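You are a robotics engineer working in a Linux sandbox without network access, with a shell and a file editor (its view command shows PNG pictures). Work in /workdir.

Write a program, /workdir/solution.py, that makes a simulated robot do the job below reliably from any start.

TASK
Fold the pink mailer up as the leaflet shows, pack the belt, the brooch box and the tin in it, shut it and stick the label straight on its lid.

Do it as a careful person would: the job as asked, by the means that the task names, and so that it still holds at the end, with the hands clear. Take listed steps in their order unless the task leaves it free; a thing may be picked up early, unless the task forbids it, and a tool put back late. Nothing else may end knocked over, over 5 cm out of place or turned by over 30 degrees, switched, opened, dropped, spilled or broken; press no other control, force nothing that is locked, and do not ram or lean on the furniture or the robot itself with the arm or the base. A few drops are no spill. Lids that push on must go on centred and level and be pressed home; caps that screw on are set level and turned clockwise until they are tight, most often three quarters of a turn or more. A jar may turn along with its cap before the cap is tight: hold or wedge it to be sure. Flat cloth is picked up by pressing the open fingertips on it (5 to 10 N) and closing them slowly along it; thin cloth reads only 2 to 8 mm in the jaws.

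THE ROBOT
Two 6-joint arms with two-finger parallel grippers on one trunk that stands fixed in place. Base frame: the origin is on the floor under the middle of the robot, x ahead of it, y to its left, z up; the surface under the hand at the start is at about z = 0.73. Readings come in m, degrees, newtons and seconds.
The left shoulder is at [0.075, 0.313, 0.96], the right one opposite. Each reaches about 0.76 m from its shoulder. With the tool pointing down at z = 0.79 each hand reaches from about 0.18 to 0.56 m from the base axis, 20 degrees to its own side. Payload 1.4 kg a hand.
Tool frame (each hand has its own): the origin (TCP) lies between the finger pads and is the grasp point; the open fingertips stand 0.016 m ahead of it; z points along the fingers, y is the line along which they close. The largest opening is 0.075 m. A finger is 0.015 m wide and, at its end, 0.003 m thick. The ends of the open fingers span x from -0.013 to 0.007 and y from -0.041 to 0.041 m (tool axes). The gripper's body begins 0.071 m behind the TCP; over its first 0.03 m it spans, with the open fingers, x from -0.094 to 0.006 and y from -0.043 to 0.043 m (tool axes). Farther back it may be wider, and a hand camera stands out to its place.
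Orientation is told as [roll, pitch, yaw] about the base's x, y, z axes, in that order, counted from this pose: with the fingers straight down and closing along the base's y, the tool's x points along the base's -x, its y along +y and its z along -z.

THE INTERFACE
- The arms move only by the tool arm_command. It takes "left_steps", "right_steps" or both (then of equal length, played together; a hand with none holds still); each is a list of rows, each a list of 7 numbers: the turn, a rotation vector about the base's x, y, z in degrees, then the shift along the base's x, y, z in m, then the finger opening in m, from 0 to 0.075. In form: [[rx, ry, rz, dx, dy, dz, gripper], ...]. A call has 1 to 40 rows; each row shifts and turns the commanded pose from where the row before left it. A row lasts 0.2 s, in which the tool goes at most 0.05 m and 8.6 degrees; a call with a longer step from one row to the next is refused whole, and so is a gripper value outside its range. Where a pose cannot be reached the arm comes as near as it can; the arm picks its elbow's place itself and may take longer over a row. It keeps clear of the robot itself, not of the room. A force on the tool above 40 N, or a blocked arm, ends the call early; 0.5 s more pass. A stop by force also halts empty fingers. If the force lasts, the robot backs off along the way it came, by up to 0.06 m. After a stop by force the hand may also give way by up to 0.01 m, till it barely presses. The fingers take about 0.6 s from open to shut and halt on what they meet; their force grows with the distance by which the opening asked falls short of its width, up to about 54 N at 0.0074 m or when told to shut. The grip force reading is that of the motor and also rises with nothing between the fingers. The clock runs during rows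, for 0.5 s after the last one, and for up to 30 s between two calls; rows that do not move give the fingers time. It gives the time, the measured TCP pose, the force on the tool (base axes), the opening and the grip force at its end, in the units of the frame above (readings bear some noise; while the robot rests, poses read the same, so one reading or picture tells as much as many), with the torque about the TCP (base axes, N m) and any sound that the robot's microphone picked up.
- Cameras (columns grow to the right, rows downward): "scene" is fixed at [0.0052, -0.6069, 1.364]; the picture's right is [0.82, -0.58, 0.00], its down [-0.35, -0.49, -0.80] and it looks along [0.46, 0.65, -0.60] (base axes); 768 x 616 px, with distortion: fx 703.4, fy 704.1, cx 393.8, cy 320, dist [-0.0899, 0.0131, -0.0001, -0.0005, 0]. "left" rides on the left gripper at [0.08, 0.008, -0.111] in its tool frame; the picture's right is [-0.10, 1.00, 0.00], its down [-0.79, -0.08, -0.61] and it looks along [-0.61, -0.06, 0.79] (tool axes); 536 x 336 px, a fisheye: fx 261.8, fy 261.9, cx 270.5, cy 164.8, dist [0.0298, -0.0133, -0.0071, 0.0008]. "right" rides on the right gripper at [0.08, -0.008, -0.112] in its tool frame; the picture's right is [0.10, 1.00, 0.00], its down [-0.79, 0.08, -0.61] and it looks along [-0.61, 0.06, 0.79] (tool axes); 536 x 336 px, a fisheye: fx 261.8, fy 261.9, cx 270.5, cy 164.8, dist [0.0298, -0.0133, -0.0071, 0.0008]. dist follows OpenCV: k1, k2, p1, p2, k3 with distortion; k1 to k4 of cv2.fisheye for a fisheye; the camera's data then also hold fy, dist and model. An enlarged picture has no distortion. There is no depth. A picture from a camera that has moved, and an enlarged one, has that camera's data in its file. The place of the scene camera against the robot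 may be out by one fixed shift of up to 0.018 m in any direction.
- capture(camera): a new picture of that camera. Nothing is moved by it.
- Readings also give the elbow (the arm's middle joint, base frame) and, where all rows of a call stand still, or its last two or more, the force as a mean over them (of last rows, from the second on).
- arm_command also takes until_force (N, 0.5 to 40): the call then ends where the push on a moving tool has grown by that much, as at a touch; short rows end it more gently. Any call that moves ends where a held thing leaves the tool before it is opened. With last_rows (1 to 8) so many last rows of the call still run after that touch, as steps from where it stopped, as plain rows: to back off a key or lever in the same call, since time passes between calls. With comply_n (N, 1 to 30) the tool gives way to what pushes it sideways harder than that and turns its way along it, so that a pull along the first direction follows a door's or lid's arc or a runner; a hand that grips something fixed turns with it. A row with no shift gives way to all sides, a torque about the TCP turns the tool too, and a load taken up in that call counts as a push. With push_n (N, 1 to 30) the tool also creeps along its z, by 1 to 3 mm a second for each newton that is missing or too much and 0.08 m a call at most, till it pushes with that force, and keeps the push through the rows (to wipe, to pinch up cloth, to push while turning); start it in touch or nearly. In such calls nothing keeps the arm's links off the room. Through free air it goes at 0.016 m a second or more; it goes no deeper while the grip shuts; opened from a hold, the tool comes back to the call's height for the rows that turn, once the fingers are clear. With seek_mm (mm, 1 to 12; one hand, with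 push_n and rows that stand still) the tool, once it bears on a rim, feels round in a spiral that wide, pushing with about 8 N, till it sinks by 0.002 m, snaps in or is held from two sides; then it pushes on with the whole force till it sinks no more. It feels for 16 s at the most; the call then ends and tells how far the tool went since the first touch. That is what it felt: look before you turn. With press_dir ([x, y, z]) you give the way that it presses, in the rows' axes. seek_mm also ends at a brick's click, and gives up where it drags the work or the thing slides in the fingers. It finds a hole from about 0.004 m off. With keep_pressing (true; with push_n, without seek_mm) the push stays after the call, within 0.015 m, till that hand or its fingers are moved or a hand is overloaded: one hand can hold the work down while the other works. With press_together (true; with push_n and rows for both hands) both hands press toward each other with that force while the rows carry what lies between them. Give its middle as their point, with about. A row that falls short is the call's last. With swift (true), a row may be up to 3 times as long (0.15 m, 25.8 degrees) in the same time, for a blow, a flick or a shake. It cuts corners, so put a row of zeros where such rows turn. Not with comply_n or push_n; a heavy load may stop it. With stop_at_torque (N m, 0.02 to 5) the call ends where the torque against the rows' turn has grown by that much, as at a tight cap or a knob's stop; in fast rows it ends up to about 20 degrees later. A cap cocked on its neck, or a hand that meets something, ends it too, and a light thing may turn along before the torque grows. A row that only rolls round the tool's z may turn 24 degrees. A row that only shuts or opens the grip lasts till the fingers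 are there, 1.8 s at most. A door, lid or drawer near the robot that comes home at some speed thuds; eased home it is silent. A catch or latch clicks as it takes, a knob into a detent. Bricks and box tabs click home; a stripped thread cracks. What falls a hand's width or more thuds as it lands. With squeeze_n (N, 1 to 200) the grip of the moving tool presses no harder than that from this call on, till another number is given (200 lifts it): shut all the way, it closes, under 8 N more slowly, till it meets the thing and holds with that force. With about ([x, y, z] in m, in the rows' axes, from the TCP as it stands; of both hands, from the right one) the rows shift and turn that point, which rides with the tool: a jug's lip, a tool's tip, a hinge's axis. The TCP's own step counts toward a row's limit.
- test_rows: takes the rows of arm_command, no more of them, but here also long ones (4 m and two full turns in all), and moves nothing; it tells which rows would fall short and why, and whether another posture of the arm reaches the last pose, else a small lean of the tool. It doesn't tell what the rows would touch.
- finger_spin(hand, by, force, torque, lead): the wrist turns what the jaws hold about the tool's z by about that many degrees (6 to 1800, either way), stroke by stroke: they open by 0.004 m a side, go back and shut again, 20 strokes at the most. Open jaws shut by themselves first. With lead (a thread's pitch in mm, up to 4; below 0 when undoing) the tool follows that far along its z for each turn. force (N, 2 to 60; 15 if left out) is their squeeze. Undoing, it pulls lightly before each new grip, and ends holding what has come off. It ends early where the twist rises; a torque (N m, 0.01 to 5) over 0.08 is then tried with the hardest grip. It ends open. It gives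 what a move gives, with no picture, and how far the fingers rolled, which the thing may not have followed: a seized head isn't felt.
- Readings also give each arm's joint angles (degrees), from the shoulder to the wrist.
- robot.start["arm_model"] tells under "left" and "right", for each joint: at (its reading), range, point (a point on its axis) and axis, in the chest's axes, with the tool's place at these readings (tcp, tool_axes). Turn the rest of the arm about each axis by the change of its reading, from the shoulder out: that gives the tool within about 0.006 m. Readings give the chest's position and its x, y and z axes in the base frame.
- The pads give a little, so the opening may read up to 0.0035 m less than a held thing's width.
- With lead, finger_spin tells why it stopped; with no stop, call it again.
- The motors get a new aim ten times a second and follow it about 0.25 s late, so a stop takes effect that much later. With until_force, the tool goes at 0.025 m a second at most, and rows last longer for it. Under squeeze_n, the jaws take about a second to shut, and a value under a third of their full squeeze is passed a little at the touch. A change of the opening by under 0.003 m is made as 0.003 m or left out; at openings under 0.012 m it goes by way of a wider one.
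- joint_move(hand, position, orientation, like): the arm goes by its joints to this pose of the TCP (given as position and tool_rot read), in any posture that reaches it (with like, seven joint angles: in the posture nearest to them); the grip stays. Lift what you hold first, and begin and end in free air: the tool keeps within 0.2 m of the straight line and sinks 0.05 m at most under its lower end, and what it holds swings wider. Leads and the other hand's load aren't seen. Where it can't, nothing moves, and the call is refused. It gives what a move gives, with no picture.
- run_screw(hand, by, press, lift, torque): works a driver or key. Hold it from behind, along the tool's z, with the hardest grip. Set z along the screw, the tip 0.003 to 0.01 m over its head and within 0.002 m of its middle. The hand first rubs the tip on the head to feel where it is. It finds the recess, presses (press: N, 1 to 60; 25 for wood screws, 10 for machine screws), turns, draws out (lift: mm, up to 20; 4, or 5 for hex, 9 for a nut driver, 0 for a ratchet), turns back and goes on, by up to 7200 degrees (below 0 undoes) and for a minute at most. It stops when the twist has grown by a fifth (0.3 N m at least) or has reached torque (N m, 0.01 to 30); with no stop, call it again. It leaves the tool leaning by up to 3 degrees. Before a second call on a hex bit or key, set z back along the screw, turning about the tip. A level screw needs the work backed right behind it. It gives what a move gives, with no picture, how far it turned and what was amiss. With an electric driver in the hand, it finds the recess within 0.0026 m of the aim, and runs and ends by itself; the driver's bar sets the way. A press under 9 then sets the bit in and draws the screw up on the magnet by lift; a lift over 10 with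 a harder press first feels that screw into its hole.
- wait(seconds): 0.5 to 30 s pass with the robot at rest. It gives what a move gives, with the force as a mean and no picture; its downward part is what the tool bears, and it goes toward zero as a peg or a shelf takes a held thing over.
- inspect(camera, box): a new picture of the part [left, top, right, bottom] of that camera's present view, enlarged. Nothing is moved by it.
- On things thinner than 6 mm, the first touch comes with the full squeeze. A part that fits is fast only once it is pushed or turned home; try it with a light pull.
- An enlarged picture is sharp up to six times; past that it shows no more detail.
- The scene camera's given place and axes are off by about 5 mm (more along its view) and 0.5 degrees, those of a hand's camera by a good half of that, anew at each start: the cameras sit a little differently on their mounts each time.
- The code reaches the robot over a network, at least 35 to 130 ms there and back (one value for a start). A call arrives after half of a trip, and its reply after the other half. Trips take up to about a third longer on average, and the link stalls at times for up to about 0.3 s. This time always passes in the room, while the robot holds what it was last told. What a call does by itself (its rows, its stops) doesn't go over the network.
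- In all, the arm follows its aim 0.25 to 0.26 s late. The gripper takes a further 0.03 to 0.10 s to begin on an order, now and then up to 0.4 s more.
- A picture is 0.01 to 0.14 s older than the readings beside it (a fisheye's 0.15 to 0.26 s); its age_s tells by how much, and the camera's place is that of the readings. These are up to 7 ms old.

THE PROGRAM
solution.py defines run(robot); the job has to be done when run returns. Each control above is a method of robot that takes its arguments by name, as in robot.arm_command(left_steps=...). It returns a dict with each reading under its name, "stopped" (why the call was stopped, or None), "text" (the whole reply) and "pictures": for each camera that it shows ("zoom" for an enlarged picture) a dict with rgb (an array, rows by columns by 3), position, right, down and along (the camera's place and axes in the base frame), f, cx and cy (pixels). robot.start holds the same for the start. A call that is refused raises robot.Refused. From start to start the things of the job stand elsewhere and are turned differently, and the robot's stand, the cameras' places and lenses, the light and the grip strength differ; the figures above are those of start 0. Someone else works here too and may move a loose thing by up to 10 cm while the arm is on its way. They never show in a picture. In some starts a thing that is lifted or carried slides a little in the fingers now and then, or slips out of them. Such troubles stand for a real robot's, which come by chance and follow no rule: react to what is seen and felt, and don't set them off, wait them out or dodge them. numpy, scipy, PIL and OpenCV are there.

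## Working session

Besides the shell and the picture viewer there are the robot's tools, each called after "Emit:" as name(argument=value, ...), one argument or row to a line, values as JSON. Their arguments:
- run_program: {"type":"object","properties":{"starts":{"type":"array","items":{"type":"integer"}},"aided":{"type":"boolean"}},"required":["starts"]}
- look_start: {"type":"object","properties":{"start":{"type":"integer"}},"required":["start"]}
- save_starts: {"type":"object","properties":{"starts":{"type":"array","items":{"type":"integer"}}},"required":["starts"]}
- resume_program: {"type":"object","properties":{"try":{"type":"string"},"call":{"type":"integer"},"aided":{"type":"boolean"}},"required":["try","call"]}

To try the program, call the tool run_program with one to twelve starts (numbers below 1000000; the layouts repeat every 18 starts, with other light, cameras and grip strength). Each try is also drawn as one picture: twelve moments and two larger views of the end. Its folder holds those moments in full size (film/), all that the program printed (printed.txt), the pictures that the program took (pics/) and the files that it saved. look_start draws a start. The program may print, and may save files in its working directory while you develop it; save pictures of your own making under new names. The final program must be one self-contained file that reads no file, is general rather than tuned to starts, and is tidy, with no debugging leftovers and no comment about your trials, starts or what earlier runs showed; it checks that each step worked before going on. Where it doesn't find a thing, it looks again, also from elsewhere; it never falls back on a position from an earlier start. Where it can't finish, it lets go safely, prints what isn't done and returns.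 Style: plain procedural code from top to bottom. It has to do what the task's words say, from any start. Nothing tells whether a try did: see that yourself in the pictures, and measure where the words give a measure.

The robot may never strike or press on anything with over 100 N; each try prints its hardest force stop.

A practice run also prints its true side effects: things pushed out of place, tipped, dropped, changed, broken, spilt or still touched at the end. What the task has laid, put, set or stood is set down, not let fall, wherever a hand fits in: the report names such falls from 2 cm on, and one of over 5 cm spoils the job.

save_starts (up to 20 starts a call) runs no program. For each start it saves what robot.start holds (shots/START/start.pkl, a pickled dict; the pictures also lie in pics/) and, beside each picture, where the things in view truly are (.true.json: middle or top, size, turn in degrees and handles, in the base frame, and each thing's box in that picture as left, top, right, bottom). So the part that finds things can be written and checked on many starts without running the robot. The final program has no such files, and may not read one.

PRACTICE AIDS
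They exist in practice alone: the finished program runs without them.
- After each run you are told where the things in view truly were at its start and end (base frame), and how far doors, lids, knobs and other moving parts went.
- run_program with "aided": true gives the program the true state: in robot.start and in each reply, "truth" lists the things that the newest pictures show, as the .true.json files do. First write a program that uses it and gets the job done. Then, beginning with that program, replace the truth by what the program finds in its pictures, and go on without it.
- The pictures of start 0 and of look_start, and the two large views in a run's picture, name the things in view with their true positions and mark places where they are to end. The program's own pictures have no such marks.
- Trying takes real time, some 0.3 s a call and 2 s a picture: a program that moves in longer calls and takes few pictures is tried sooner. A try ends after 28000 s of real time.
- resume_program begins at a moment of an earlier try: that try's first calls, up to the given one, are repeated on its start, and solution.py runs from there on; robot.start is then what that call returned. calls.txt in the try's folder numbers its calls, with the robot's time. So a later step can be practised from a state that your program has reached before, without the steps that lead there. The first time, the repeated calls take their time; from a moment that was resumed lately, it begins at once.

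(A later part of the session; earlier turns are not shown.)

```bash
cd /workdir && cat src/75_fold.py
```

```text
# ---------------------------------------------------------------- the front and back walls

def pry_path(point, normal, side, top, chord):
    """One finger stands on the card, the other on the table just outside its edge; they shut, and the hand rocks."""
    point, normal = on_mailer(*point, 0), along_mailer(*normal, 0)
    R = axes(-cos(2.3) * UP - sin(2.3) * normal, side * cross(normal, UP))
    heel = -int(np.sign(normal @ R[:, 1]))

    def at(lift=0.0, gap=75.0, down=0.0, lean=0.0, share=1.0, angle=0.0, **more):
        way = pose(point - 71 * normal + (CARD + lift) * UP, turn(angle * cross(normal, UP)) @ R, gap,
                   -down * UP - lean * normal, heel)
        return dict(way, finger=heel * share, **more)

    return [at(25), at(5), at(down=16, share=0.3), at(0, 71, 16, 4, 0.3, shut=chord - 6),
            *(at(0, 71 - a / 12, 18 + a / 4, 4, 1, a, shut=chord - 6) for a in np.arange(0, top + 1, 4.0))]


def pry(hand, path):
    """Bend a flat panel up far enough for a finger to get under it."""
    enter(hand, path)
    move({hand: path[1]}, speed=8)
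    settle(hand)
    land(hand, path[2])
    move({hand: path[3]}, speed=2, rest=4, squeeze_n=12)
    move({hand: path[4:]}, spin=3)
    snap(hand); show(hand, f"pried {read_gap(hand):.1f}")  #dev
    way = shifted(path[-1], shut=75)
    ARM[hand]["way_out"] = []
    move({hand: [way, way, slack(way), slack(way, 8), shifted(path[0], 18 * UP)]}, speed=8, push=6, squeeze_n=200)


def front_pries():
    return [pry_path((x, -114.7), (0, -1), side, 24, 61) for x in (35, -35) for side in (1, -1)]


def front_sweep(x, tilt, swing, side, start):
    """A finger's pad takes the front wall by its rim and carries it over."""
    R = slanted(tilt, 90 + swing, 90 * side)
    finger = int(np.sign(R[:, 1] @ along_mailer(0, -1, 0)))

    def at(angle, away=0.0, inward=0.0, onward=0.0):
        out, ahead = along_mailer(0, -cos(angle), sin(angle)), along_mailer(0, sin(angle), cos(angle))
        rim = on_mailer(x, -54, CARD / 2) + 60.7 * out - CARD / 2 * ahead
        beyond = along_mailer(0, sin(tilt), -cos(tilt)) if angle < 90 - tilt else -out
        depth = min(np.interp(angle, (9, 45), (9.5, 16)), (rim - MAILER["place"])[2] / cos(tilt))
        return pose(rim + depth * beyond + along_mailer(0, -away, 0),
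                    slanted(tilt + np.interp(angle, (90, 140), (0, 14)), 90 + swing, 90 * side),
                    np.interp(angle, (60, 100), (75, 30)), onward * ahead - inward * out, finger)

    bite = np.interp(start, (20, 45), (5, 0))
    return [shifted(at(start, 12), 25 * UP), at(start, 12), at(start, 1), at(start, 0, bite),
            *(at(a, 0, np.interp(a, (20, 45), (4, 0)), 2.5) for a in (*np.arange(start + 6, 148, 6), 152))]


def front_sweeps(hand, start):
    s = SIDE[hand]
    return (front_sweep(s * x, tilt, s * swing, side, start) for tilt in (25, 20, 16) for x in (25, -25, 50, -50)
            for swing in (0, 15) for side in (1, -1))


def raise_front_wall():
    """One hand pries the wall up and then carries it over, while the other one holds the base."""
    start, hands = float(fold("front wall")), HANDS[::-1]
    options = [[work(hand, front_pries())] * (start < 5) + [work(hand, front_sweeps(hand, max(start, 9)), (0, 30), 20)] for hand in hands]
    place, yaw, number = find_place(options, [(-35, -127, 0), (35, -127, 0)] if start < 5 else BASE_CORNERS, 150 if start < 5 else 900)
    hand = hands[number]
    if not is_here(place, yaw):
        drag(place, yaw)
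    elif start < 5:
        pry(hand, roomiest(hand, front_pries()))
        MAILER["folds"]["front wall"] = 9.0
    else:
        sweep_front_wall(hand, best_path(options[number][-1]))


def sweep_front_wall(hand, path):
    x = in_mailer(path[0]["p"])[0]
    enter(hand, path)
    hold(other(hand), [(0.5 * x, 30), (-0.3 * x, 30)], path[::4] + path[-1:], [{"front wall": a} for a in (90, 120, 142)], 20, (0,))
    move({hand: path[1]}, speed=5)
    settle(hand)
    move({hand: path[2:4]}, speed=3, push=2)
    snap(hand); show(hand, "touch", path[0]["finger"])  #dev
    move({hand: path[4:]}, speed=6)
    pause(5)
    closeup(); show(hand, "swept", path[0]["finger"])  #dev
    back = [way for way in path[::-1] if in_mailer(contact(way))[1] > -75]
    release(hand, back + [shifted(back[-1], 45 * UP)])
    MAILER["folds"]["front wall"] = 82.0


def back_pries(hand):
    return [pry_path((99 * SIDE[hand], 111.6), (0, 1), side, 28, 58) for side in (1, -1)]


def back_sweep(s, pitches, swings, last_reach, start):
    """The shut fingers slide flat under the lid's far end and carry the lid, and with it the back wall, over."""
    def at(angle, x, force=0.7):
        r = np.interp(angle, (0, 30, 120, 138), (186, 188, 178, last_reach))
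        pitch, swing = (np.interp(angle, (50, 130), values) for values in (pitches, swings))
        return pose(on_mailer(s * x, 54 + r * cos(angle), max(6, r * sin(angle))),
                    tool((-s * cos(pitch) * cos(swing), cos(pitch) * sin(swing), -sin(pitch)), -Y_AXIS),
                    0, force * along_mailer(0, -sin(angle), cos(angle)))

    begin = max(0, start - 14)
    angles = [a for a in (*range(10, 131, 10), 138) if a > begin]
    return [shifted(at(begin, 95, 0), 30 * UP if start < 20 else along_mailer(50 * s, 0, 0)), at(begin, 95, 0), at(begin, 56, 0),
            *(at(a, np.interp(a, (0, 30), (57, 45))) for a in angles), at(142, 45, 2), at(146, 45, 3)]


def back_sweeps(hand, start):
    return (back_sweep(SIDE[hand], (pitch, last[0]), (swing, last[1]), reach, start) for reach in (85, 105)
            for pitch in (24, 28, 32) for swing in (15, 25, 35, 45) for last in ((55, 0), (50, 15), (65, 15)))


def raise_back_wall():
    """One hand pries the wall up by an ear and then carries it over by the lid."""
    flat, start = bool(fold("back wall") < 6.5), fold("back wall") + 0.6 * fold("lid")
    options = [[work(hand, back_pries(hand))] * flat + [work(hand, back_sweeps(hand, max(start, 9)), (-160 * SIDE[hand], 0))] for hand in HANDS]
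    place, yaw, number = find_place(options, toll=120 if flat else 900)
    hand = HANDS[number]
    if not is_here(place, yaw):
        hold_front(HANDS[::-1], place, yaw)
    elif flat:
        pry(hand, roomiest(hand, back_pries(hand)))
        MAILER["folds"]["back wall"] = 9.0
    else:
        sweep_back_wall(hand, best_path(options[number][-1]), start < 30)


def sweep_back_wall(hand, path, unbroken):
    """The lid's weight and the crease's spring are too much for a hold on a side flap, until the crease has been broken."""
    holder, s = other(hand), SIDE[other(hand)]
    angles = np.array([angle_of(*(in_mailer(way["p"])[1:] - (54, 0))) for way in path])
    enter(hand, path)
    if unbroken:
        first = [way for way, angle in zip(path, angles) if angle < 95]
        hold(holder, [(0, -10), (30 * s, -10)], first[::3] + first[-1:], [{"back wall": a, "lid": 6} for a in (70, 86)], 16)
        move({hand: path[1]}, speed=6)
        settle(hand)
        move({hand: path[2]}, speed=4)
        move({hand: first[3:]}, speed=10)
        closeup(); show(hand, "first")  #dev
        move({hand: [slack(way) for way in first[:4:-1]]}, speed=12)
        release(holder)
        MAILER["folds"]["back wall"] = 45.0
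    rest = path[6:] if unbroken else path[1:]
    hold(holder, [(s * x, y) for x, y in ((170, 0), (150, 0), (160, -15), (185, -10))], rest[::3] + rest[-1:],
         [{"back wall": a} for a in (70, 90, 110, 125, 140, 150)], 16, (60, 45))
    move({hand: rest}, speed=10)
    pause(5)
    closeup(); show(hand, "swept")  #dev
    back = [way for way, angle in zip(path[2:], angles[2:]) if angle > 62][::-1]
    release(hand, back + [shifted(back[-1], along_mailer(-70 * s, 0, 20))])
    MAILER["folds"].update({"back wall": 80.0, "lid": 0.0})


# ---------------------------------------------------------------- the ears and the sides

def place_for_sides(hands):
    """Where these hands can take the front wall and roll their sides."""
    here = MAILER["place"], MAILER["yaw"]
    works = [work(hand, paths) for hand in hands for paths in (roll_paths(hand), front_pinches(hand, *here))]
    return find_place([works])[:2]


def ear_is_in(name):
    return fold(name) > 78


def fold_ear(hand, end):
    fold_flap(hand, f"{hand} {end} ear", (85 * SIDE[hand], 64 if end == "back" else -64), 160, (1.6, 1.0), 40)


def fold_ears(hand, ends):
    """A hand folds ears on its own side, while the other one holds the front wall."""
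    go_home(hand)
    hold_front([other(hand)], *place_for_sides(HANDS))
    bear(other(hand), 10)
    look("back wall")
    for end in ends:
        if not ear_is_in(f"{hand} {end} ear"):
            fold_ear(hand, end)


def fold_right_ears():
    fold_ears("right", ("front", "back"))


def fold_left_front_ear():
    fold_ears("left", ("front",))


def hold_back_ear():
    """The right hand pinches its back ear and holds the back wall upright by it, so that no ear props up a wall's top."""
    def at(angle, gap, **more):
        point = vec(84, 54, CARD / 2) + 28 * vec(0, cos(angle), sin(angle)) + 21 * vec(0, -sin(angle), cos(angle))
        return dict(pose(on_mailer(*point), slanted(angle - 46, 90), gap), **more)

    def way_in(way):
        return [shifted(way, 45 * UP - 20 * way["R"][:, 2]), way]

    start = fold("back wall")
    pinch("right", way_in(at(start, 34)))
    move({"right": [at(angle, CARD, shut=0) for angle in np.linspace(start, 91, 4)]}, spin=3, rest=0)
    ARM["right"]["way_out"] = way_in(at(91, 30))[::-1]
    bear("right", 10)
    MAILER["folds"]["back wall"] = 91.0


def side_panels(hand):
    return [f"{hand} {part}" for part in ("outer wall", "wall top", "inner wall")]


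def side_is_locked(hand):
    outer, top, inner = map(fold, side_panels(hand))
    return outer > 82 and outer + top + inner > 255


def astride(hand, z, force=0.0, x=84.5, gap=10.0, **more):
    """The fingers on both faces of a side wall, and the palm's edge over its top."""
    return dict(pose(on_mailer(SIDE[hand] * x, 32, z), slanted(48, 90), gap, -force * UP), **more)


def roll_path(hand, forward_tilt, inward_tilt):
    """The outer finger lifts the side flap; the inner one rolls its end over and down."""
    s = SIDE[hand]
    crease = vec(88 * s, 0, CARD / 2)

    def ray(angle):
        return vec(s * cos(angle), 0, sin(angle))

    def way(point, push, angle, force, gap=0.0):
        R = (turn(np.interp(angle, (20, 135, 195, 240), (inward_tilt, 23, 20, 3)) * along_mailer(0, s, 0))
             @ slanted(np.interp(angle, (90, 220), (forward_tilt, 48)), 90))
        point = point - push * (CARD / 2 + np.abs(along_mailer(*push) @ R) @ (4.5, 1.5, 0))
        return pose(on_mailer(*point), R, gap, force * along_mailer(*push), s)

    def lift(angle, r, force=0.8):
        return way(crease + r * ray(angle), ray(angle + 90), angle, force)

    def roll(bend):
        point = crease + 61.5 * UP + 7 * ray(90 + bend / 2) + 38 * ray(90 + bend) + np.interp(bend, (0, 120), (0, 28)) * Y_AXIS
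        gap = (94 + np.interp(bend, (90, 140), (12, 0)) - s * point[0]) * np.interp(bend, (15, 60), (0, 1))
        return way(point, ray(180 + bend), 90 + bend, 1.5, min(gap, 75))

    return [shifted(lift(14, 158, 0), 15 * UP), lift(14, 148, 0), lift(14, 116, 0),
            *(lift(a, np.interp(a, (20, 90), (116, 107))) for a in (22, 32, 43, 54, 66, 78, 90)),
            *(roll(bend) for bend in range(15, 136, 15))]


def roll_paths(hand):
    return (roll_path(hand, a, b) for a in (35, 25, 45, 15) for b in (30, 20, 40))


def roll_side(hand):
    """The holding hand tips the mailer so that a finger gets under the side flap, which is then rolled over the ears."""
    s, holder = SIDE[hand], other(hand)
    path = roomiest(hand, roll_paths(hand), [folded(without=side_panels(hand))])
    grip, tip, pivot = ARM[holder]["aim"], turn(13 * along_mailer(0, -s, 0)), on_mailer(-s * 88, 0, 0)
    enter(hand, path)
    move({holder: [slack(grip), dict(slack(grip), p=pivot + tip @ (grip["p"] - pivot), R=tip @ grip["R"])]}, spin=2.5)
    closeup(); show(holder, "rocked")  #dev
    move({hand: path[1:3]}, speed=8, rest=0)
    move({holder: [slack(grip), grip], hand: path[3]}, spin=2)
    move({hand: path[4:16]}, speed=7, rest=0)
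    STATE["heard"] = ""
    ARM[hand]["way_out"] = [astride(hand, z, 0, 80, 30) for z in (10, 20, 45, 80)]
    move({hand: path[16:] + [astride(hand, 22, 0, 79, 28)]}, speed=5, squeeze_n=6)
    closeup(); show(hand, f"rolled {read_gap(hand):.1f}", s)  #dev


def lock_side(hand):
    """Squeeze the double wall shut and press on its top till the tabs click into their slots."""
    move({hand: astride(hand, 16, 0, 79, 28)}, speed=4)
    move({hand: astride(hand, 18, shut=0)}, speed=3, rest=4, squeeze_n=200)
    for force, squeeze in ((0, 9), (12, 9), (18, 9), (24, 9), (24, 6), (24, 3)):
        note("lock", force, squeeze, read_gap(hand), STATE["heard"])  #dev
        if "click" in STATE["heard"]:
            break
        move({hand: astride(hand, 11 if force else 18, force, shut=0)}, speed=3, push=3, rest=3, squeeze_n=squeeze)
    closeup(); show(hand, f"locked {read_gap(hand):.1f} {STATE['heard']}")  #dev
    if "click" not in STATE["heard"]:
        raise Failed(f"the {hand} side's tabs did not click")
    MAILER["folds"].update(dict.fromkeys(side_panels(hand) + ["front wall", "back wall"], 90.0))
    move({hand: [astride(hand, 16, 0, 83, 18), astride(hand, 11, 20, 83, 18)]}, speed=3, rest=2, squeeze_n=200)
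    move({hand: astride(hand, 16, 0, 83, 18)}, speed=3, rest=0)


def fold_left_side():
    hold_back_ear()
    look("left front ear", "left back ear")
    for _ in range(2):
        if not ear_is_in("left back ear"):
            fold_ear("left", "back")
            look("left front ear", "left back ear")
    if not ear_is_in("left back ear"):
        raise Failed("the left back ear is not in")
    roll_side("left")
    lock_side("left")


def fold_right_side():
    way = astride("left", 16, gap=30)
    enter("left", [shifted(way, 64 * UP), way])
    settle("left")
    move({"left": way}, speed=10)
    move({"left": astride("left", 16, shut=0)}, rest=3, squeeze_n=200)
    if not 6 < read_gap("left") < 13:
        raise Failed("the left hand did not get hold of its side wall")
    ARM["left"]["holding"] = True
    slide("left", *place_for_sides(["right"]))
    bear("left", 10)
    look()
    roll_side("right")
    lock_side("right")
```

```bash
cd /workdir && cat src/80_pack.py src/99_run.py
```

```text
# ---------------------------------------------------------------- packing

# Each thing's width in the jaws, the hand's tilt, where it is set down and to which X it is then pushed.
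GOODS = {"brooch box": dict(width=50, tilt=38, spot=(20, 24), push=42),
         "belt": dict(width=52, tilt=36, spot=(-21, 21), push=-38),
         "tin": dict(width=46, tilt=24, spot=(-1, -17), push=None)}
GRIP_HEIGHT = 6.0


def is_packed(name):
    """Inside, and clear of where the lid's flaps come down."""
    x, y, _ = in_mailer(THINGS[name]["foot"])
    return abs(x) < 74 - GOODS[name]["width"] / 2 and GOODS[name]["width"] / 2 - 46 < y < 36


def grip_pose(foot, tilt, heading, gap):
    ahead = along_mailer(cos(heading), sin(heading), 0)
    return pose(foot + GRIP_HEIGHT * UP + tilt / 12 * ahead, slanted(tilt, heading), gap)


def grips(name, foot, tilts, yaw=None):
    """Ways down onto a thing: onto a box by two of its faces, onto the others from any side."""
    square = name == "brooch box" and yaw is not None
    headings = yaw - MAILER["yaw"] + np.arange(0, 360, 90) if square else np.arange(0, 360, 10)
    for tilt in tilts:
        for heading in sorted(headings, key=lambda a: abs(wrap(a - 90))):
            way = grip_pose(foot, tilt, heading, GOODS[name]["width"] + (12 if is_inside(foot) else 20))
            yield [shifted(way, 55 * UP), shifted(way, 20 * UP), way]


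def halfway_place(name, tilt):
    """A free place on the table where a thing can be set down as it is held, and taken again as it has to be."""
    around = outline_points()
    places = plane_grid(STATE["table edge"] + np.arange(60, 400, 30), np.arange(60, 480, 30), MAILER["place"][2]).reshape(-1, 3)
    for foot in sorted(places, key=lambda place: np.linalg.norm(place[:2] - (430, 240))):
        if min(box_gaps(foot, ROOM.values()), np.linalg.norm(around - foot, axis=1).min() - 30) > 55:
            cost, path = least_crowded("left", grips(name, foot, [tilt]))
            if cost < 40:
                return path[-1]
    raise Failed(f"there is no free place for the {name}")


def pick(name, path):
    """Go down onto a thing, making sure on the way that it is still there, and lift it."""
    hand = "left"
    enter(hand, path)
    for level in (0, 1):
        move({hand: path[level]}, speed=12)
        settle(hand)
        was = THINGS[name]["foot"]
        view = take(hand)
        keep("thing", [view])  #dev
        if not spot(name, [view], was, 24) or np.linalg.norm(THINGS[name]["foot"] - was) > 20:
            raise Failed(f"the {name} is not where it was")
        path = [shifted(way, THINGS[name]["foot"] - was) for way in path]
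        ARM[hand]["way_out"] = path[::-1]
    move({hand: path[1:]}, speed=4, rest=0)
    move({hand: shifted(path[2], gap=GOODS[name]["width"], shut=0)}, rest=5, squeeze_n=20)
    snap(hand); show(hand, f"grip {read_gap(hand):.1f}")  #dev
    if not -9 < read_gap(hand) - GOODS[name]["width"] < 3:
        raise Failed(f"the {name} was not gripped squarely")
    move({hand: shifted(path[0], gap=read_gap(hand), shut=0)}, speed=10, rest=0)
    ARM[hand]["way_out"] = []


def put(name, down):
    """Carry what the left hand holds to a pose, set it down and open the fingers."""
    hand, width = "left", read_gap("left")
    down = dict(down, gap=width, shut=0)
    travel(hand, shifted(down, along_mailer(0, -8, 85)), bulk=24)
    settle(hand)
    snap(hand); show(hand, f"over {read_gap(hand):.1f}")  #dev
    if read_gap(hand) < width - 12:
        raise Failed(f"the {name} slipped out of the fingers")
    free = pose(down["p"], down["R"], width + 7)
    ARM[hand]["way_out"] = [free, shifted(free, 55 * UP), shifted(free, along_mailer(0, -8, 85))]
    move({hand: [shifted(down, 55 * UP), shifted(down, 8 * UP)]}, speed=8, rest=0)
    move({hand: shifted(down, -1 * UP, force=-2 * UP)}, speed=2, push=1)
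    snap(hand); show(hand, "down"); things()  #dev
    move({hand: [free, free, shifted(free, 24 * UP)]}, speed=6, rest=0, squeeze_n=200)
    THINGS[name] = dict(THINGS[name], foot=on_ground(down["p"]))


def push_aside(name, down, width):
    """The hand does not fit beside a side wall, so a thing is pushed there with the shut fingers."""
    goods, hand = GOODS[name], "left"
    s = np.sign(goods["push"])
    behind = shifted(down, along_mailer(-s * (width / 2 + 11), 0, 1), gap=0.0)
    end = shifted(behind, along_mailer(goods["push"] - goods["spot"][0] + s * 8, 0, 0))
    back = shifted(end, along_mailer(-s * 6, 0, 0))
    move({hand: [shifted(down, 24 * UP, gap=0.0), shifted(behind, 23 * UP)]}, speed=10, rest=0)
    ARM[hand]["way_out"] = [back, shifted(back, along_mailer(0, -6, 75))]
    move({hand: [behind, end, end, back]}, speed=5, rest=0)


def pack(name):
    """A thing that cannot be taken at the tilt at which it goes into the mailer is first moved to a handier place."""
    goods, thing = GOODS[name], THINGS[name]
    STATE["at work on"] = ("tray", *GOODS)
    ROOM.pop(name, None)
    cost, path = least_crowded("left", grips(name, thing["foot"], goods["tilt"] + vec(0, 4, -4, 8, 12), thing["yaw"]))
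    direct = cost < 450
    if not direct:
        path = roomiest("left", grips(name, thing["foot"], range(0, 53, 4), thing["yaw"]))
    note("room", "left", cost)  #dev
    tilt = np.degrees(np.arccos(-path[0]["R"][2, 2]))
    down = (grip_pose(on_mailer(*goods["spot"], CARD), np.clip(tilt, goods["tilt"], goods["tilt"] + 8), 90, 0) if direct
            else halfway_place(name, tilt))
    pick(name, path)
    width = read_gap("left")
    put(name, down)
    if direct and goods["push"]:
        push_aside(name, down, width)
    release("left")
    snap("left"); things()  #dev


# ---------------------------------------------------------------- the lid

def pinch_lid(hand):
    """Take the upright lid by its edge, over its flat wing."""
    s = SIDE[hand]
    across, up, _ = panel_axes("lid")

    def path(pitch, y, flip):
        way = pose(on_mailer(*on_panel("lid", s * 63, y)), tool(-s * cos(pitch) * across - sin(pitch) * up, flip * up), 36)
        return [shifted(way, -82 * way["R"][:, 2]), shifted(way, -40 * way["R"][:, 2]), way]

    pinch(hand, roomiest(hand, (path(pitch, y, flip) for pitch, y in ((22, 146), (30, 145), (38, 143)) for flip in (1, -1)),
                         [folded({"tuck": 100}, ("lid", hand + " lid wing"))]))
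    bear(hand, 10)


def pinch_tuck(hand):
    """Take the folded tuck flap, and so keep the lid upright."""
    s = SIDE[hand]
    across, along, face = panel_axes("tuck")

    def path(slant, flip):
        z = -s * sin(slant) * across - cos(slant) * along
        way = pose(on_mailer(*on_panel("tuck", s * 35, 240)), tool(z, flip * cross(z, face)), 30)
        return [shifted(way, -62 * way["R"][:, 2]), way]

    pinch(hand, roomiest(hand, (path(slant, flip) for slant in (45, 35, 55, 25, 65) for flip in (1, -1)),
                         [folded(without=("tuck",))]))
    bear(hand, 6, on_mailer(*on_panel("lid", s * 20, 218.5)))


def tuck_is_folded():
    return fold("tuck") > 52


def wing_is_folded(hand):
    return fold(hand + " lid wing") > 86.5


def fold_tuck_and_left_wing():
    """The tuck flap is left short of square, so that its spring will hold the lid shut."""
    pinch_lid("right")
    look("lid", "tuck", "left lid wing")
    if not tuck_is_folded():
        fold_flap("left", "tuck", (-30, 218.5), 122, (6, 3), 45)
        look("lid", "tuck")
    if tuck_is_folded() and not wing_is_folded("left"):
        fold_flap("left", "left lid wing", (-77.5, 168), 165 if fold("left lid wing") < 70 else 170, (2.3, 1.2))


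def fold_right_wing():
    pinch_tuck("left")
    look("lid", "tuck", "right lid wing")
    fold_flap("right", "right lid wing", (77.5, 168), 165 if fold("right lid wing") < 70 else 170, (2.6, 1.2))


def shut_path(swing, flip, first_tilt):
    """One finger bends the tuck flap in, the other leads the lid down behind it and presses it home."""
    hinge = on_panel("lid", 0, 115)

    def ray(angle):
        return vec(0, -sin(angle), cos(angle))

    def way(behind, tilt, gap, force):
        R = tool(cos(swing) * ray(180 + tilt) - sin(swing) * X_AXIS, flip * X_AXIS)
        return pose(on_mailer(*(behind + gap / 2 * ray(90 + tilt))), R, gap, along_mailer(0, *force))

    def both(lid, tuck, tilt, force, wider=0.0, rise=0.0):
        corner = hinge + 103.5 * ray(lid)
        ahead = corner + 37 * ray(lid + tuck) + CARD / 2 * ray(lid + tuck - 90)
        line, back = ray(90 + tilt), ray(lid - 90)
        gap = wider + (CARD / 2 - (ahead - corner) @ back) / (-line @ back)
        return way(ahead - gap * line + rise * UP, tilt, gap, force)

    def one(lid, tilt, gap, force=3.5):
        return way(hinge + 72 * ray(lid) + CARD / 2 * ray(lid - 90), tilt, gap, (0, -force))

    tuck = fold("tuck")
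    return [both(0, tuck, first_tilt, (0, 0), 10, 35), both(0, tuck, first_tilt, (0, 0), 10, 6), both(0, tuck, first_tilt, (0, 0), 8),
            both(0, 90, first_tilt, (0, -4), 6), both(0, 105, first_tilt, (0.3, -4.5), 5), both(2, 122, first_tilt, (0.3, -4.5)),
            *(both(lid, np.interp(lid, (0, 60), (122, 114)), np.interp(lid, (0, 60), (first_tilt, 30)),
                   (-np.interp(lid, (15, 40), (2, 0)), np.interp(lid, (15, 45), (-4.5, -2.5))))
              for lid in (10, 20, 30, 40, 50, 58, 64, 69)),
            one(71, 15, 44), one(74, 0, 48), one(82, 0, 52), one(90, 0, 52), one(90, 0, 52, 9)]


def lid_is_shut():
    return fold("lid") + fold("back wall") > 174


def shut_lid():
    path = roomiest("right", (shut_path(swing, flip, tilt) for tilt in (-14, -6) for swing in (0, 15, 30) for flip in (1, -1)), [])
    enter("right", path)
    move({"right": path[1]}, speed=8)
    settle("right")
    for first, last in ((2, 6), (6, 8), (8, 11), (11, 14), (14, 16), (16, 18), (18, 19)):
        move({"right": path[first:last]}, speed=7, push=2)
        closeup(); show("right", f"lid {read_gap('right'):.1f}")  #dev
    release("right", [slack(path[-1]), slack(path[-1], 150)])
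    MAILER["folds"].update({"lid": 90.0, "tuck": 90.0})


# ---------------------------------------------------------------- the label

LABEL_SPOT, LID_TOP = 23.0, 62.5


def label_is_on():
    x, y, z = in_mailer(THINGS["label"]["foot"])
    return abs(x - LABEL_SPOT) < 25 and abs(y) < 16 and abs(z - LID_TOP) < 8


def label_axes(yaw, pitch, swing, flip):
    """Tool axes with the jaws' plane sloping down along a label."""
    T = turn(yaw * UP) @ turn(-pitch * X_AXIS)
    z = T @ vec(-sin(swing), cos(swing), 0)
    return axes(z, flip * cross(z, T[:, 2]))


def label_pick(swing, flip):
    """(cost, path) onto the label's free end; the flatter the fingers lie, the less they bend it."""
    label = THINGS["label"]
    grip, choices = label["foot"] + turn(label["yaw"] * UP) @ vec(0, -25, 4), []
    for pitch in (32, 40, 48, 56):
        way = pose(grip, label_axes(label["yaw"], pitch, swing, flip), 24 + (pitch - 32) / 2)
        path = [shifted(way, -35 * way["R"][:, 2]), way, shifted(way, 62 * UP, gap=0.0)]
        choices.append((least_crowded("right", [path])[0] + 0.6 * (pitch - 32) ** 2 + 0.04 * swing ** 2, path))
    return min(choices, key=lambda choice: choice[0])


def label_work():
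    """Paths that take the label, bring its far end and then all of it down on the lid, and back out from under it."""
    paths, costs = [], []
    for swing in (0, 15, -15, 30, -30, 45, -45):
        for flip in (1, -1):
            cost, taking = label_pick(swing, flip)
            for pitch in (32, 40, 48, 56) if np.isfinite(cost) else ():
                R = label_axes(MAILER["yaw"], pitch, swing, flip)
                path = [pose(on_mailer(LABEL_SPOT - 1, 36 - 62 * cos(a), LID_TOP + 62 * sin(a)), R) for a in np.linspace(pitch + 4, 8, 5)]
                path.append(shifted(path[-1], along_mailer(0, -30, 3), gap=10.0, taking=taking))
                short = np.maximum(CARD_ROOM - card_gaps(arm_balls("right", stacked(path[-2:])), folded()), 0)
                paths.append(path)
                costs.append(cost + 0.4 * (pitch - 32) ** 2 + (short ** 2).sum(1).max())
    if not paths:
        raise Failed("the label is out of reach")
    order = np.argsort(costs)
    return dict(work("right", [paths[i] for i in order]), tolls=np.sort(costs))


def stick_label():
    look_for("label", "right", [THINGS["feeder"]["foot"]] * 2)
    THINGS["feeder"] = THINGS["label"]
    furnish()
    STATE["at work on"] = ("feeder",)
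    del ROOM["label"]
    job = label_work()
    place, yaw, _ = find_place([[job]], toll=250)
    if not is_here(place, yaw):
        drag(place, yaw, LID_TOP)
        return
    *lay, out = best_path(job)
    ready, grip, lifted = out["taking"]
    furnish()
    STATE["at work on"] = ("feeder", "label")
    enter("right", [ready, grip])
    settle("right")
    snap("right")  #dev
    move({"right": grip}, speed=5)
    settle("right")
    move({"right": shifted(grip, gap=0.0)}, rest=4, squeeze_n=200)
    snap("right"); lab("shut")  #dev
    ARM["right"]["way_out"] = []
    move({"right": lifted}, speed=3)
    snap("right"); lab("lifted")  #dev
    del ROOM["label"]
    travel("right", shifted(lay[0], 25 * UP), bulk=10)
    settle("right")
    snap("right"); closeup(130); lab("over")  #dev
    move({"right": lay}, speed=3)
    free = shifted(lay[-1], 3 * UP, gap=10.0)
    hold("left", [(LABEL_SPOT, 22, LID_TOP)], [free, out], [], 6, (24, 0))
    move({"right": free}, rest=3)
    move({"right": out}, speed=2, rest=0)
    move({"right": shifted(out, along_mailer(0, -8, 30))}, rest=0)
    go_home("right")
    first = ARM["left"]["aim"]
    for y in (8, -6, -20, -32, 33):
        way, last = shifted(first, along_mailer(0, y - 22, 0)), ARM["left"]["aim"]
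        move({"left": [slack(last), slack(last, 7), slack(way, 7)]}, speed=6, rest=0)
        ARM["left"]["way_out"] = [slack(way), slack(way, 8), slack(way, 25)]
        land("left", way)
    release("left")
    closeup(130); lab("end")  #dev
    look_for("label", "left", [on_mailer(LABEL_SPOT, 0, LID_TOP)] * 2)


# ---------------------------------------------------------------- the job

def repeat(step, is_done, panels, tries):
    """Work at a step, look at what came of it, and go on till it is done."""
    for _ in range(tries):
        if is_done():
            return
        try:
            step()
        except Failed as trouble:
            print("Trouble:", trouble)
            note("TROUBLE", trouble)  #dev
        withdraw()
        look(*panels)
    if not is_done():
        raise Failed("it did not work in several tries")


def get_ready():
    calibrate()
    survey()


def do_front_wall():
    repeat(raise_front_wall, lambda: fold("front wall") > 72, ["front wall"], 7)


def do_back_wall():
    repeat(raise_back_wall, lambda: fold("back wall") > 70, ["front wall", "back wall", "lid"], 7)


def do_right_ears():
    ears = ["right front ear", "right back ear"]
    repeat(fold_right_ears, lambda: all(map(ear_is_in, ears)), ["front wall", "back wall", *ears], 3)


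def do_left_ear():
    repeat(fold_left_front_ear, lambda: ear_is_in("left front ear"), ["front wall", "back wall", "left front ear"], 3)


def do_left_side():
    repeat(fold_left_side, lambda: side_is_locked("left"), ["back wall", "left back ear", *side_panels("left")], 3)


def do_right_side():
    repeat(fold_right_side, lambda: side_is_locked("right"), side_panels("right"), 3)


def do_packing():
    for name in GOODS:
        for attempt in range(7):
            here, inside = THINGS[name]["foot"], on_mailer(0, 0, CARD)
            look_for(name, "left", [here, inside, (here + inside) / 2, THINGS["tray"]["foot"], here + (60, 90, 0), here - (60, 90, 0)])
            if is_packed(name):
                break
            if attempt == 6:
                raise Failed(f"the {name} is not in the mailer")
            try:
                pack(name)
            except Failed as trouble:
                print("Trouble:", trouble)
                note("TROUBLE", trouble)  #dev
                release("left")
            STATE["at work on"] = ()
    withdraw()
    look("lid")


def do_left_flaps():
    repeat(fold_tuck_and_left_wing, lambda: tuck_is_folded() and wing_is_folded("left"), ["lid", "tuck", "left lid wing"], 4)


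def do_right_wing():
    repeat(fold_right_wing, lambda: wing_is_folded("right"), ["lid", "tuck", "right lid wing"], 3)


def do_lid():
    repeat(shut_lid, lid_is_shut, ["lid", "tuck"], 2)


def do_label():
    repeat(stick_label, label_is_on, [], 4)


STEPS = [get_ready, do_front_wall, do_back_wall, do_right_ears, do_left_ear, do_left_side, do_right_side, do_packing,
         do_left_flaps, do_right_wing, do_lid, do_label]
```

```bash
cd /workdir && cat dev/devlib.py devwrap.py dev/dry.py dev/dryall.sh dev/layouts.py dev/ed.py dev/vlib.py
```

```text
import json, time, pickle, os
np.set_printoptions(suppress=True,linewidth=200,precision=1)
LOG=open('log.txt','w'); T_START=time.time()
def note(*a):
    print(globals()['WRAP'].n if 'WRAP' in globals() else '',*[round(float(x),1) if isinstance(x,(float,np.floating)) else x for x in a],file=LOG); LOG.flush()
TRUTH={}; T0={}
def absorb(r):
    for t in r.get('truth',[]) if isinstance(r,dict) else []:
        TRUTH[t['name'].replace('pink mailer ','').replace(' flap','')]=dict(t,n=globals()['WRAP'].n)
def tstr():
    n=max([t['n'] for t in TRUTH.values()],default=0); T={k:t for k,t in TRUTH.items() if t['n']>=n-1}; s=''
    if 'pink mailer' in T:
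        m=T['pink mailer']; s+=f"M{np.round(1000*vec(*m['centre'])).astype(int)} {m['yaw']:.0f} t{m['tilt']} "
    return s+' '.join(f"{''.join(w[0] for w in k.split())}={t['now']:.0f}" for k,t in sorted(T.items()) if 'now' in t and abs(t['now'])>0.5)
def show(h,tag='',finger=0):
    p,R=true_pose(h); w=ARM[h]['aim']
    note(tag,h[0],'aim',in_mailer(w['p']+finger*w['gap']/2*w['R'][:,1]),'is',in_mailer(p+finger*read_gap(h)/2*R[:,1]),tstr())
DATA=open('views.pkl','wb')
def keep(kind,views,**more):
    pickle.dump(dict(kind=kind,n=WRAP.n,views=[{k:v for k,v in w.items() if k not in('pink','hidden','behind arms')} for w in views],truth=dict(TRUTH),T0=dict(T0),
        MAILER=pickle.loads(pickle.dumps(MAILER)),ARM={h:dict(ARM[h]) for h in HANDS},ROOM=dict(ROOM),THINGS=dict(THINGS),**more),DATA); DATA.flush()
def snap(*cams):
    keep('snap',[take(c) for c in cams])
def zoom(P,half):
    c=dict(STATE['robot'].start['pictures']['scene']); c['eye'],c['axes']=given_pose(c)
    u,v=project(c,P); a=half*c['f']/np.linalg.norm(P-c['eye'])
    return STATE['robot'].inspect(camera='scene',box=[int(max(0,u-a*1.25)),int(max(0,v-a)),int(min(767,u+a*1.25)),int(min(615,v+a))])
def closeup(half=260): return zoom(on_mailer(0,20,50),half)
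def centre(name):
    c=1000*vec(*TRUTH[name]['centre'])
    if not T0: m=TRUTH['pink mailer']; o=1000*vec(*m['centre']); T0.update(o=o,d=(MAILER['place']-o)*(1,1,0)+(MAILER['place'][2]-730)*UP,y=MAILER['yaw']-m['yaw']); note('frame',T0['d'],T0['y'])
    return turn(T0['y']*UP)@(c-T0['o'])+T0['o']+T0['d']
def off_truth(name,t):
    n={'tray':'order tray'}.get(name,name)
    return 'no truth' if n not in TRUTH or 'foot' not in t else f"off {(t['foot']-centre(n))[:2]} {wrap(t['yaw']-TRUTH[n]['yaw']-T0['y'],90):.0f}"
def things(): note(*[f"{n}{in_mailer(centre(n)).round()} {TRUTH[n]['yaw']:.0f} t{TRUTH[n]['tilt']}" for n in GOODS if n in TRUTH])
def lab(tag=''):
    t=TRUTH.get('label'); note(tag,'label',in_mailer(centre('label')),'from tip',(centre('label')-true_pose('right')[0]).round(),t['yaw']-MAILER['yaw'],t['tilt'],f'gap {read_gap("right"):.1f}')
def true_mailer():
    m=TRUTH['pink mailer']; c=centre('pink mailer')
    return dict(place=vec(c[0],c[1],MAILER['place'][2]),yaw=m['yaw']+T0['y'],folds={k:t['now'] for k,t in TRUTH.items() if 'now' in t})
def fit_mailer(views,names):
    z=closeup()['pictures']['zoom']; keep('look',views,names=names,zoom=z); was=dict(MAILER); MAILER.update(true_mailer())
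    note('LOOK',len(views),'moved',((MAILER['place']-was['place'])@turn(was['yaw']*UP))[:2],MAILER['yaw']-was['yaw'],tstr())

def run(robot):
    import traceback
    out=open('replies.pkl','wb')
    class W:
        Refused=getattr(robot,'Refused',Exception); n=0
        start=dict(robot.start)
        def __getattr__(s,k):
            def f(**kw):
                W.n+=1
                r=getattr(robot,k)(**kw); absorb(r)
                pickle.dump((W.n,k,kw,{a:b for a,b in r.items() if a!='pictures' or W.n<200}),out); out.flush()
                return r
            return f
    globals()['WRAP']=W; w=W(); first=0
    if RESUME:
        S=pickle.load(open(f'{RESUME[0]}/state_{RESUME[1]}.pkl','rb')); W.n=RESUME[1]; W.start=S['start']
        for k,v in S['g'].items(): globals()[k].clear(); globals()[k].update(v)
        STATE['robot']=w; first=S['i']
    else: start_arms(w); absorb(W.start)
    pickle.dump((W.n,'start',{},W.start),out)
    def save(i):
        g={k:dict(globals()[k]) for k in('ARM','MAILER','ROOM','STATE','T0','TRUTH','THINGS')}; g['STATE'].pop('robot')
        pickle.dump(dict(i=i,g=g,start=W.start),open(f'state_{W.n}.pkl','wb'))
    plain=look
    def saving_look(*names):
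        plain(*names)
        if not any(ARM[h]['way_out'] for h in HANDS): save(W.i); note('saved')
    globals()['look']=saving_look
    for i,step in enumerate(STEPS+[None]):
        if i<first: continue
        W.i=i; save(i)
        note('=====',i,getattr(step,'__name__',''),f"t={STATE['reply']['time']:.0f} real={time.time()-T_START:.0f}")
        if step is None or i>=STOP: break
        try: step()
        except Exception as e:
            note('EXC',''.join(traceback.format_exc().splitlines(True)[-8:])); print('FAILED',step.__name__,repr(e)); return
# dry run: python3 dev/dry.py LAYOUT[,LAYOUT..] [first [last]]  or  RUN:CALL [last];  V=1 explains each plan
import sys,os,pickle,time
exec(open('/workdir/dev/lib.py').read()); exec(open('/workdir/dev/layouts.py').read())
V=os.environ.get('V'); OUT=[]
def note(*a):
    if isinstance(a[0],str) and a[0] in('room','plan','hold','no plan at','TROUBLE','no view','place','drag to'):
        if V: print(' ',*[round(x) if isinstance(x,float) and x<1e9 else x for x in a])
        elif a[0] in('room','plan','hold'): OUT.append(f'{a[0][0]}{a[1][0].upper()}{a[2]:.0f}')
        else: OUT.append(' '.join(str(round(x) if isinstance(x,float) else x) for x in a))
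def closeup(*a,**k): pass
keep=closeup
snap=pause=things=lab=settle=fit_mailer=calibrate=closeup
tstr=lambda:''
[exec(open('/workdir/'+f).read(),globals()) for f in os.environ.get('EXP','').split()]
if V: exec(open('/workdir/dev/explain.py').read())
def take(h): return {'x':1}
def look_for(name,hand,places):
    if name=='label' and hand=='left': THINGS[name]=dict(foot=places[0],yaw=0)
    if not view_over(hand,places[0]): OUT.append('noview:'+name)
    furnish()
def spot(*a): return True
_push=push_aside
def push_aside(name,down,w):
    _push(name,down,w); THINGS[name]['foot']=on_mailer(GOODS[name]['push'],GOODS[name]['spot'][1],3)
class Rb:
    start=pickle.load(open('/workdir/shots/16/start.pkl','rb'))
def play(ways,**o):
    for way in ways:
        for h in way: row_to(h,way[h])
    w={h:ARM[h]['aim'] for h in HANDS}; STATE['heard']+='click'
    v=min(room_gaps(h,w[h],[w[other(h)]]).min() for h in ways[0])
    if v<0: OUT.append(f'!!{list(ways[0])}{in_mailer(w[h]["p"]).round()}{v:.0f}')
    return len(ways),None
def true_pose(h): return (ARM[h]['aim']['p'],ARM[h]['aim']['R']) if 'aim' in ARM[h] else read_pose(h)
def read_gap(h): return ARM[h]['aim']['gap'] if 'aim' in ARM[h] else 75
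_repeat=repeat
def repeat(step,done,panels,tries):
    for _ in range(tries):
        if done(): return
        step(); withdraw()
        if os.environ.get('LOOK'): look()
        if step is fold_right_ears: MAILER['folds']['back wall']=64
    raise Failed('tries')
if not os.environ.get('LOOK'): look=closeup
def go(first,last):
    for s in STEPS[first:last]:
        t=time.time(); OUT.clear()
        if V: print('--',s.__name__)
        try: s()
        except Failed as e: print('  ',s.__name__,*OUT,'FAILED',e); break
        print('  ',s.__name__,*OUT,f'({time.time()-t:.0f}s)',flush=True)
if ':' in sys.argv[1]:
    run,call=sys.argv[1].split(':')
    S=pickle.load(open(glob.glob(f'/workdir/runs/{run}*')[0]+f'/state_{call}.pkl','rb'))
    for k,v in S['g'].items():
        if k in globals(): globals()[k].clear(); globals()[k].update(v)
    STATE['robot']=Rb(); go(S['i'],int(sys.argv[2]) if len(sys.argv)>2 else 99)
else:
  for i in map(int,sys.argv[1].split(',')):
    start_arms(Rb()); set_layout(i); print('layout',i,MAIL[i])
    for h in HANDS: row_to(h,home(h))
    STATE['table edge']=outline_points()[:,0].min()-8
    if os.environ.get('LOOK'): survey()
    go(1,int(sys.argv[2]) if len(sys.argv)>2 else 99)
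#!/bin/bash
# dryall.sh last [A B]
export OMP_NUM_THREADS=1 OPENBLAS_NUM_THREADS=1; cd /workdir
python3 dev/dry.py ${2:-0,1,2,3,4,5,6,7,8} $1 > tmp/d1.txt 2>&1 & python3 dev/dry.py ${3:-9,10,11,12,13,14,15,16,17} $1 > tmp/d2.txt 2>&1; wait
cat tmp/d1.txt tmp/d2.txt | sed -E 's/ +/ /g; s/ 730\.//g; s/do_//; s/\[ /[/g; s/(place [0-9]+ \[[^]]*\] -?[0-9]+ [01])( [rph][LR][0-9]+)* place [0-9]+ \[[^]]*\] -?[0-9]+ [01] /\1\2 /; s/ [rph][LR][0-9]{1,2}\b//g; s/place /@/g; s/ \([0-9]+s\)//; s/\.([] ])/\1/g' | awk '/^layout/{printf "\n%s",$0;next}{printf " |%s",$0}'; echo
MAIL=[(393,-79,-114),(470,-51,-54),(272,52,-105),(342,-30,-108),(344,-44,-98),(410,-113,-86),(333,-42,-52),(461,-117,-95),(501,-44,-52),(297,-24,-96),(330,-8,-109),(459,-152,-127),(312,-157,-88),(347,-66,-88),(433,-158,-78),(377,-116,-81),(414,-95,-99),(442,-47,-81)]
LAB=[(451,-351,-120),(540,-382,-89),(340,-265,-69),(427,-259,-116),(395,-343,-86),(438,-447,-64),(377,-314,-119),(489,-442,-93),(479,-348,-80),(390,-288,-75),(421,-247,-110),(475,-451,-90),(313,-470,-100),(414,-302,-121),(428,-461,-113),(462,-370,-107),(493,-339,-94),(542,-240,-121)]
TRAY=[(507,307,26),(492,320,66),(234,425,-145),(355,376,-5),(495,359,-43),(452,270,-96),(512,315,-64),(619,247,-1),(525,375,40),(396,373,131),(526,326,79),(547,226,-64),(357,217,-90),(389,281,-87),(393,213,3),(535,200,-4),(440,311,-96),(658,333,81)]
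EDGE=[232,290,121,187,204,275,148,324,316,159,174,276,179,214,286,235,272,300]
LEAF=[(678,-86,-93),(762,-70,-94),(565,-33,-99),(660,-34,-90),(651,-56,-83),(745,-165,-84),(618,-49,-99),(761,-141,-97),(766,-21,-92),(611,0,-93),(652,-63,-85),(740,-149,-86),(617,-244,-97),(684,-121,-76),(724,-139,-93),(720,-207,-80),(730,-80,-96),(768,8,-93)]
def set_layout(i):
    x,y,a=MAIL[i]; MAILER.update(place=vec(x,y,730),yaw=float(a),folds={})
    for n,T,z in(('label',LAB,805.5),('tray',TRAY,730),('leaflet',LEAF,730)): THINGS[n]=dict(foot=vec(*T[i][:2],z),yaw=T[i][2])
    x,y,a=TRAY[i]; THINGS['feeder']=THINGS['label']
    for n,d,b in(('belt',-80,0),('brooch box',0,4),('tin',80,0)): THINGS[n]=dict(foot=vec(x,y,736)+turn(a*UP)@vec(0,d,0),yaw=a+b)
    furnish()
import os; os.chdir('/workdir')
def sub(f,a,b):
    s=open(f).read(); assert a in s,(f,a); open(f,'w').write(s.replace(a,b))
def between(f,a,b,new):
    s=open(f).read(); i=s.index(a); j=s.index(b,i) if b else len(s); open(f,'w').write(s[:i]+new+s[j:])
GEO,MOT,MOD,VIS,LOOK,THI,STA,MOV,PLA,FOLD,PACK,RUN=['src/'+n+'.py' for n in '10_geometry 20_motion 30_model 40_vision 45_look 47_things 50_start 60_moves 70_place 75_fold 80_pack 99_run'.split()]
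exec(open('/workdir/dev/lib.py').read()); sys.path.insert(0,'/workdir/dev'); from vw import *; import time
def load(r):
    MAILER.clear(); MAILER.update(r['MAILER']); ARM.update(r['ARM']); ROOM.clear(); ROOM.update(r['ROOM']); THINGS.clear(); THINGS.update(r['THINGS'])
    for v in r['views']:
        if 'arms' not in v:
            h=v['camera']; v['arms']={other(h):home(other(h)),h:pose(*forward(h,v['q']+joint_error(h,v['q']))[:2],v['gap'])}
        add_features(v)
    return r['views']
def centre(r,n):
    T=r['T0']; o=T.get('o',vec(400,-50,0)); return turn(T['y']*UP)@(1000*vec(*r['truth'][n]['centre'])-o)+o+T['d']*vec(1,1,0)
def draw_thing(im,v,n,t,col=(255,0,0)):
    S=SHAPES[n]
    for z in {0,S['height']}:
        for u in project(v,t['foot']+S['points']@turn(t['yaw']*UP).T+z*UP): cv2.circle(im,tuple((u*16).astype(int)),12,col,-1,cv2.LINE_AA,4)
```

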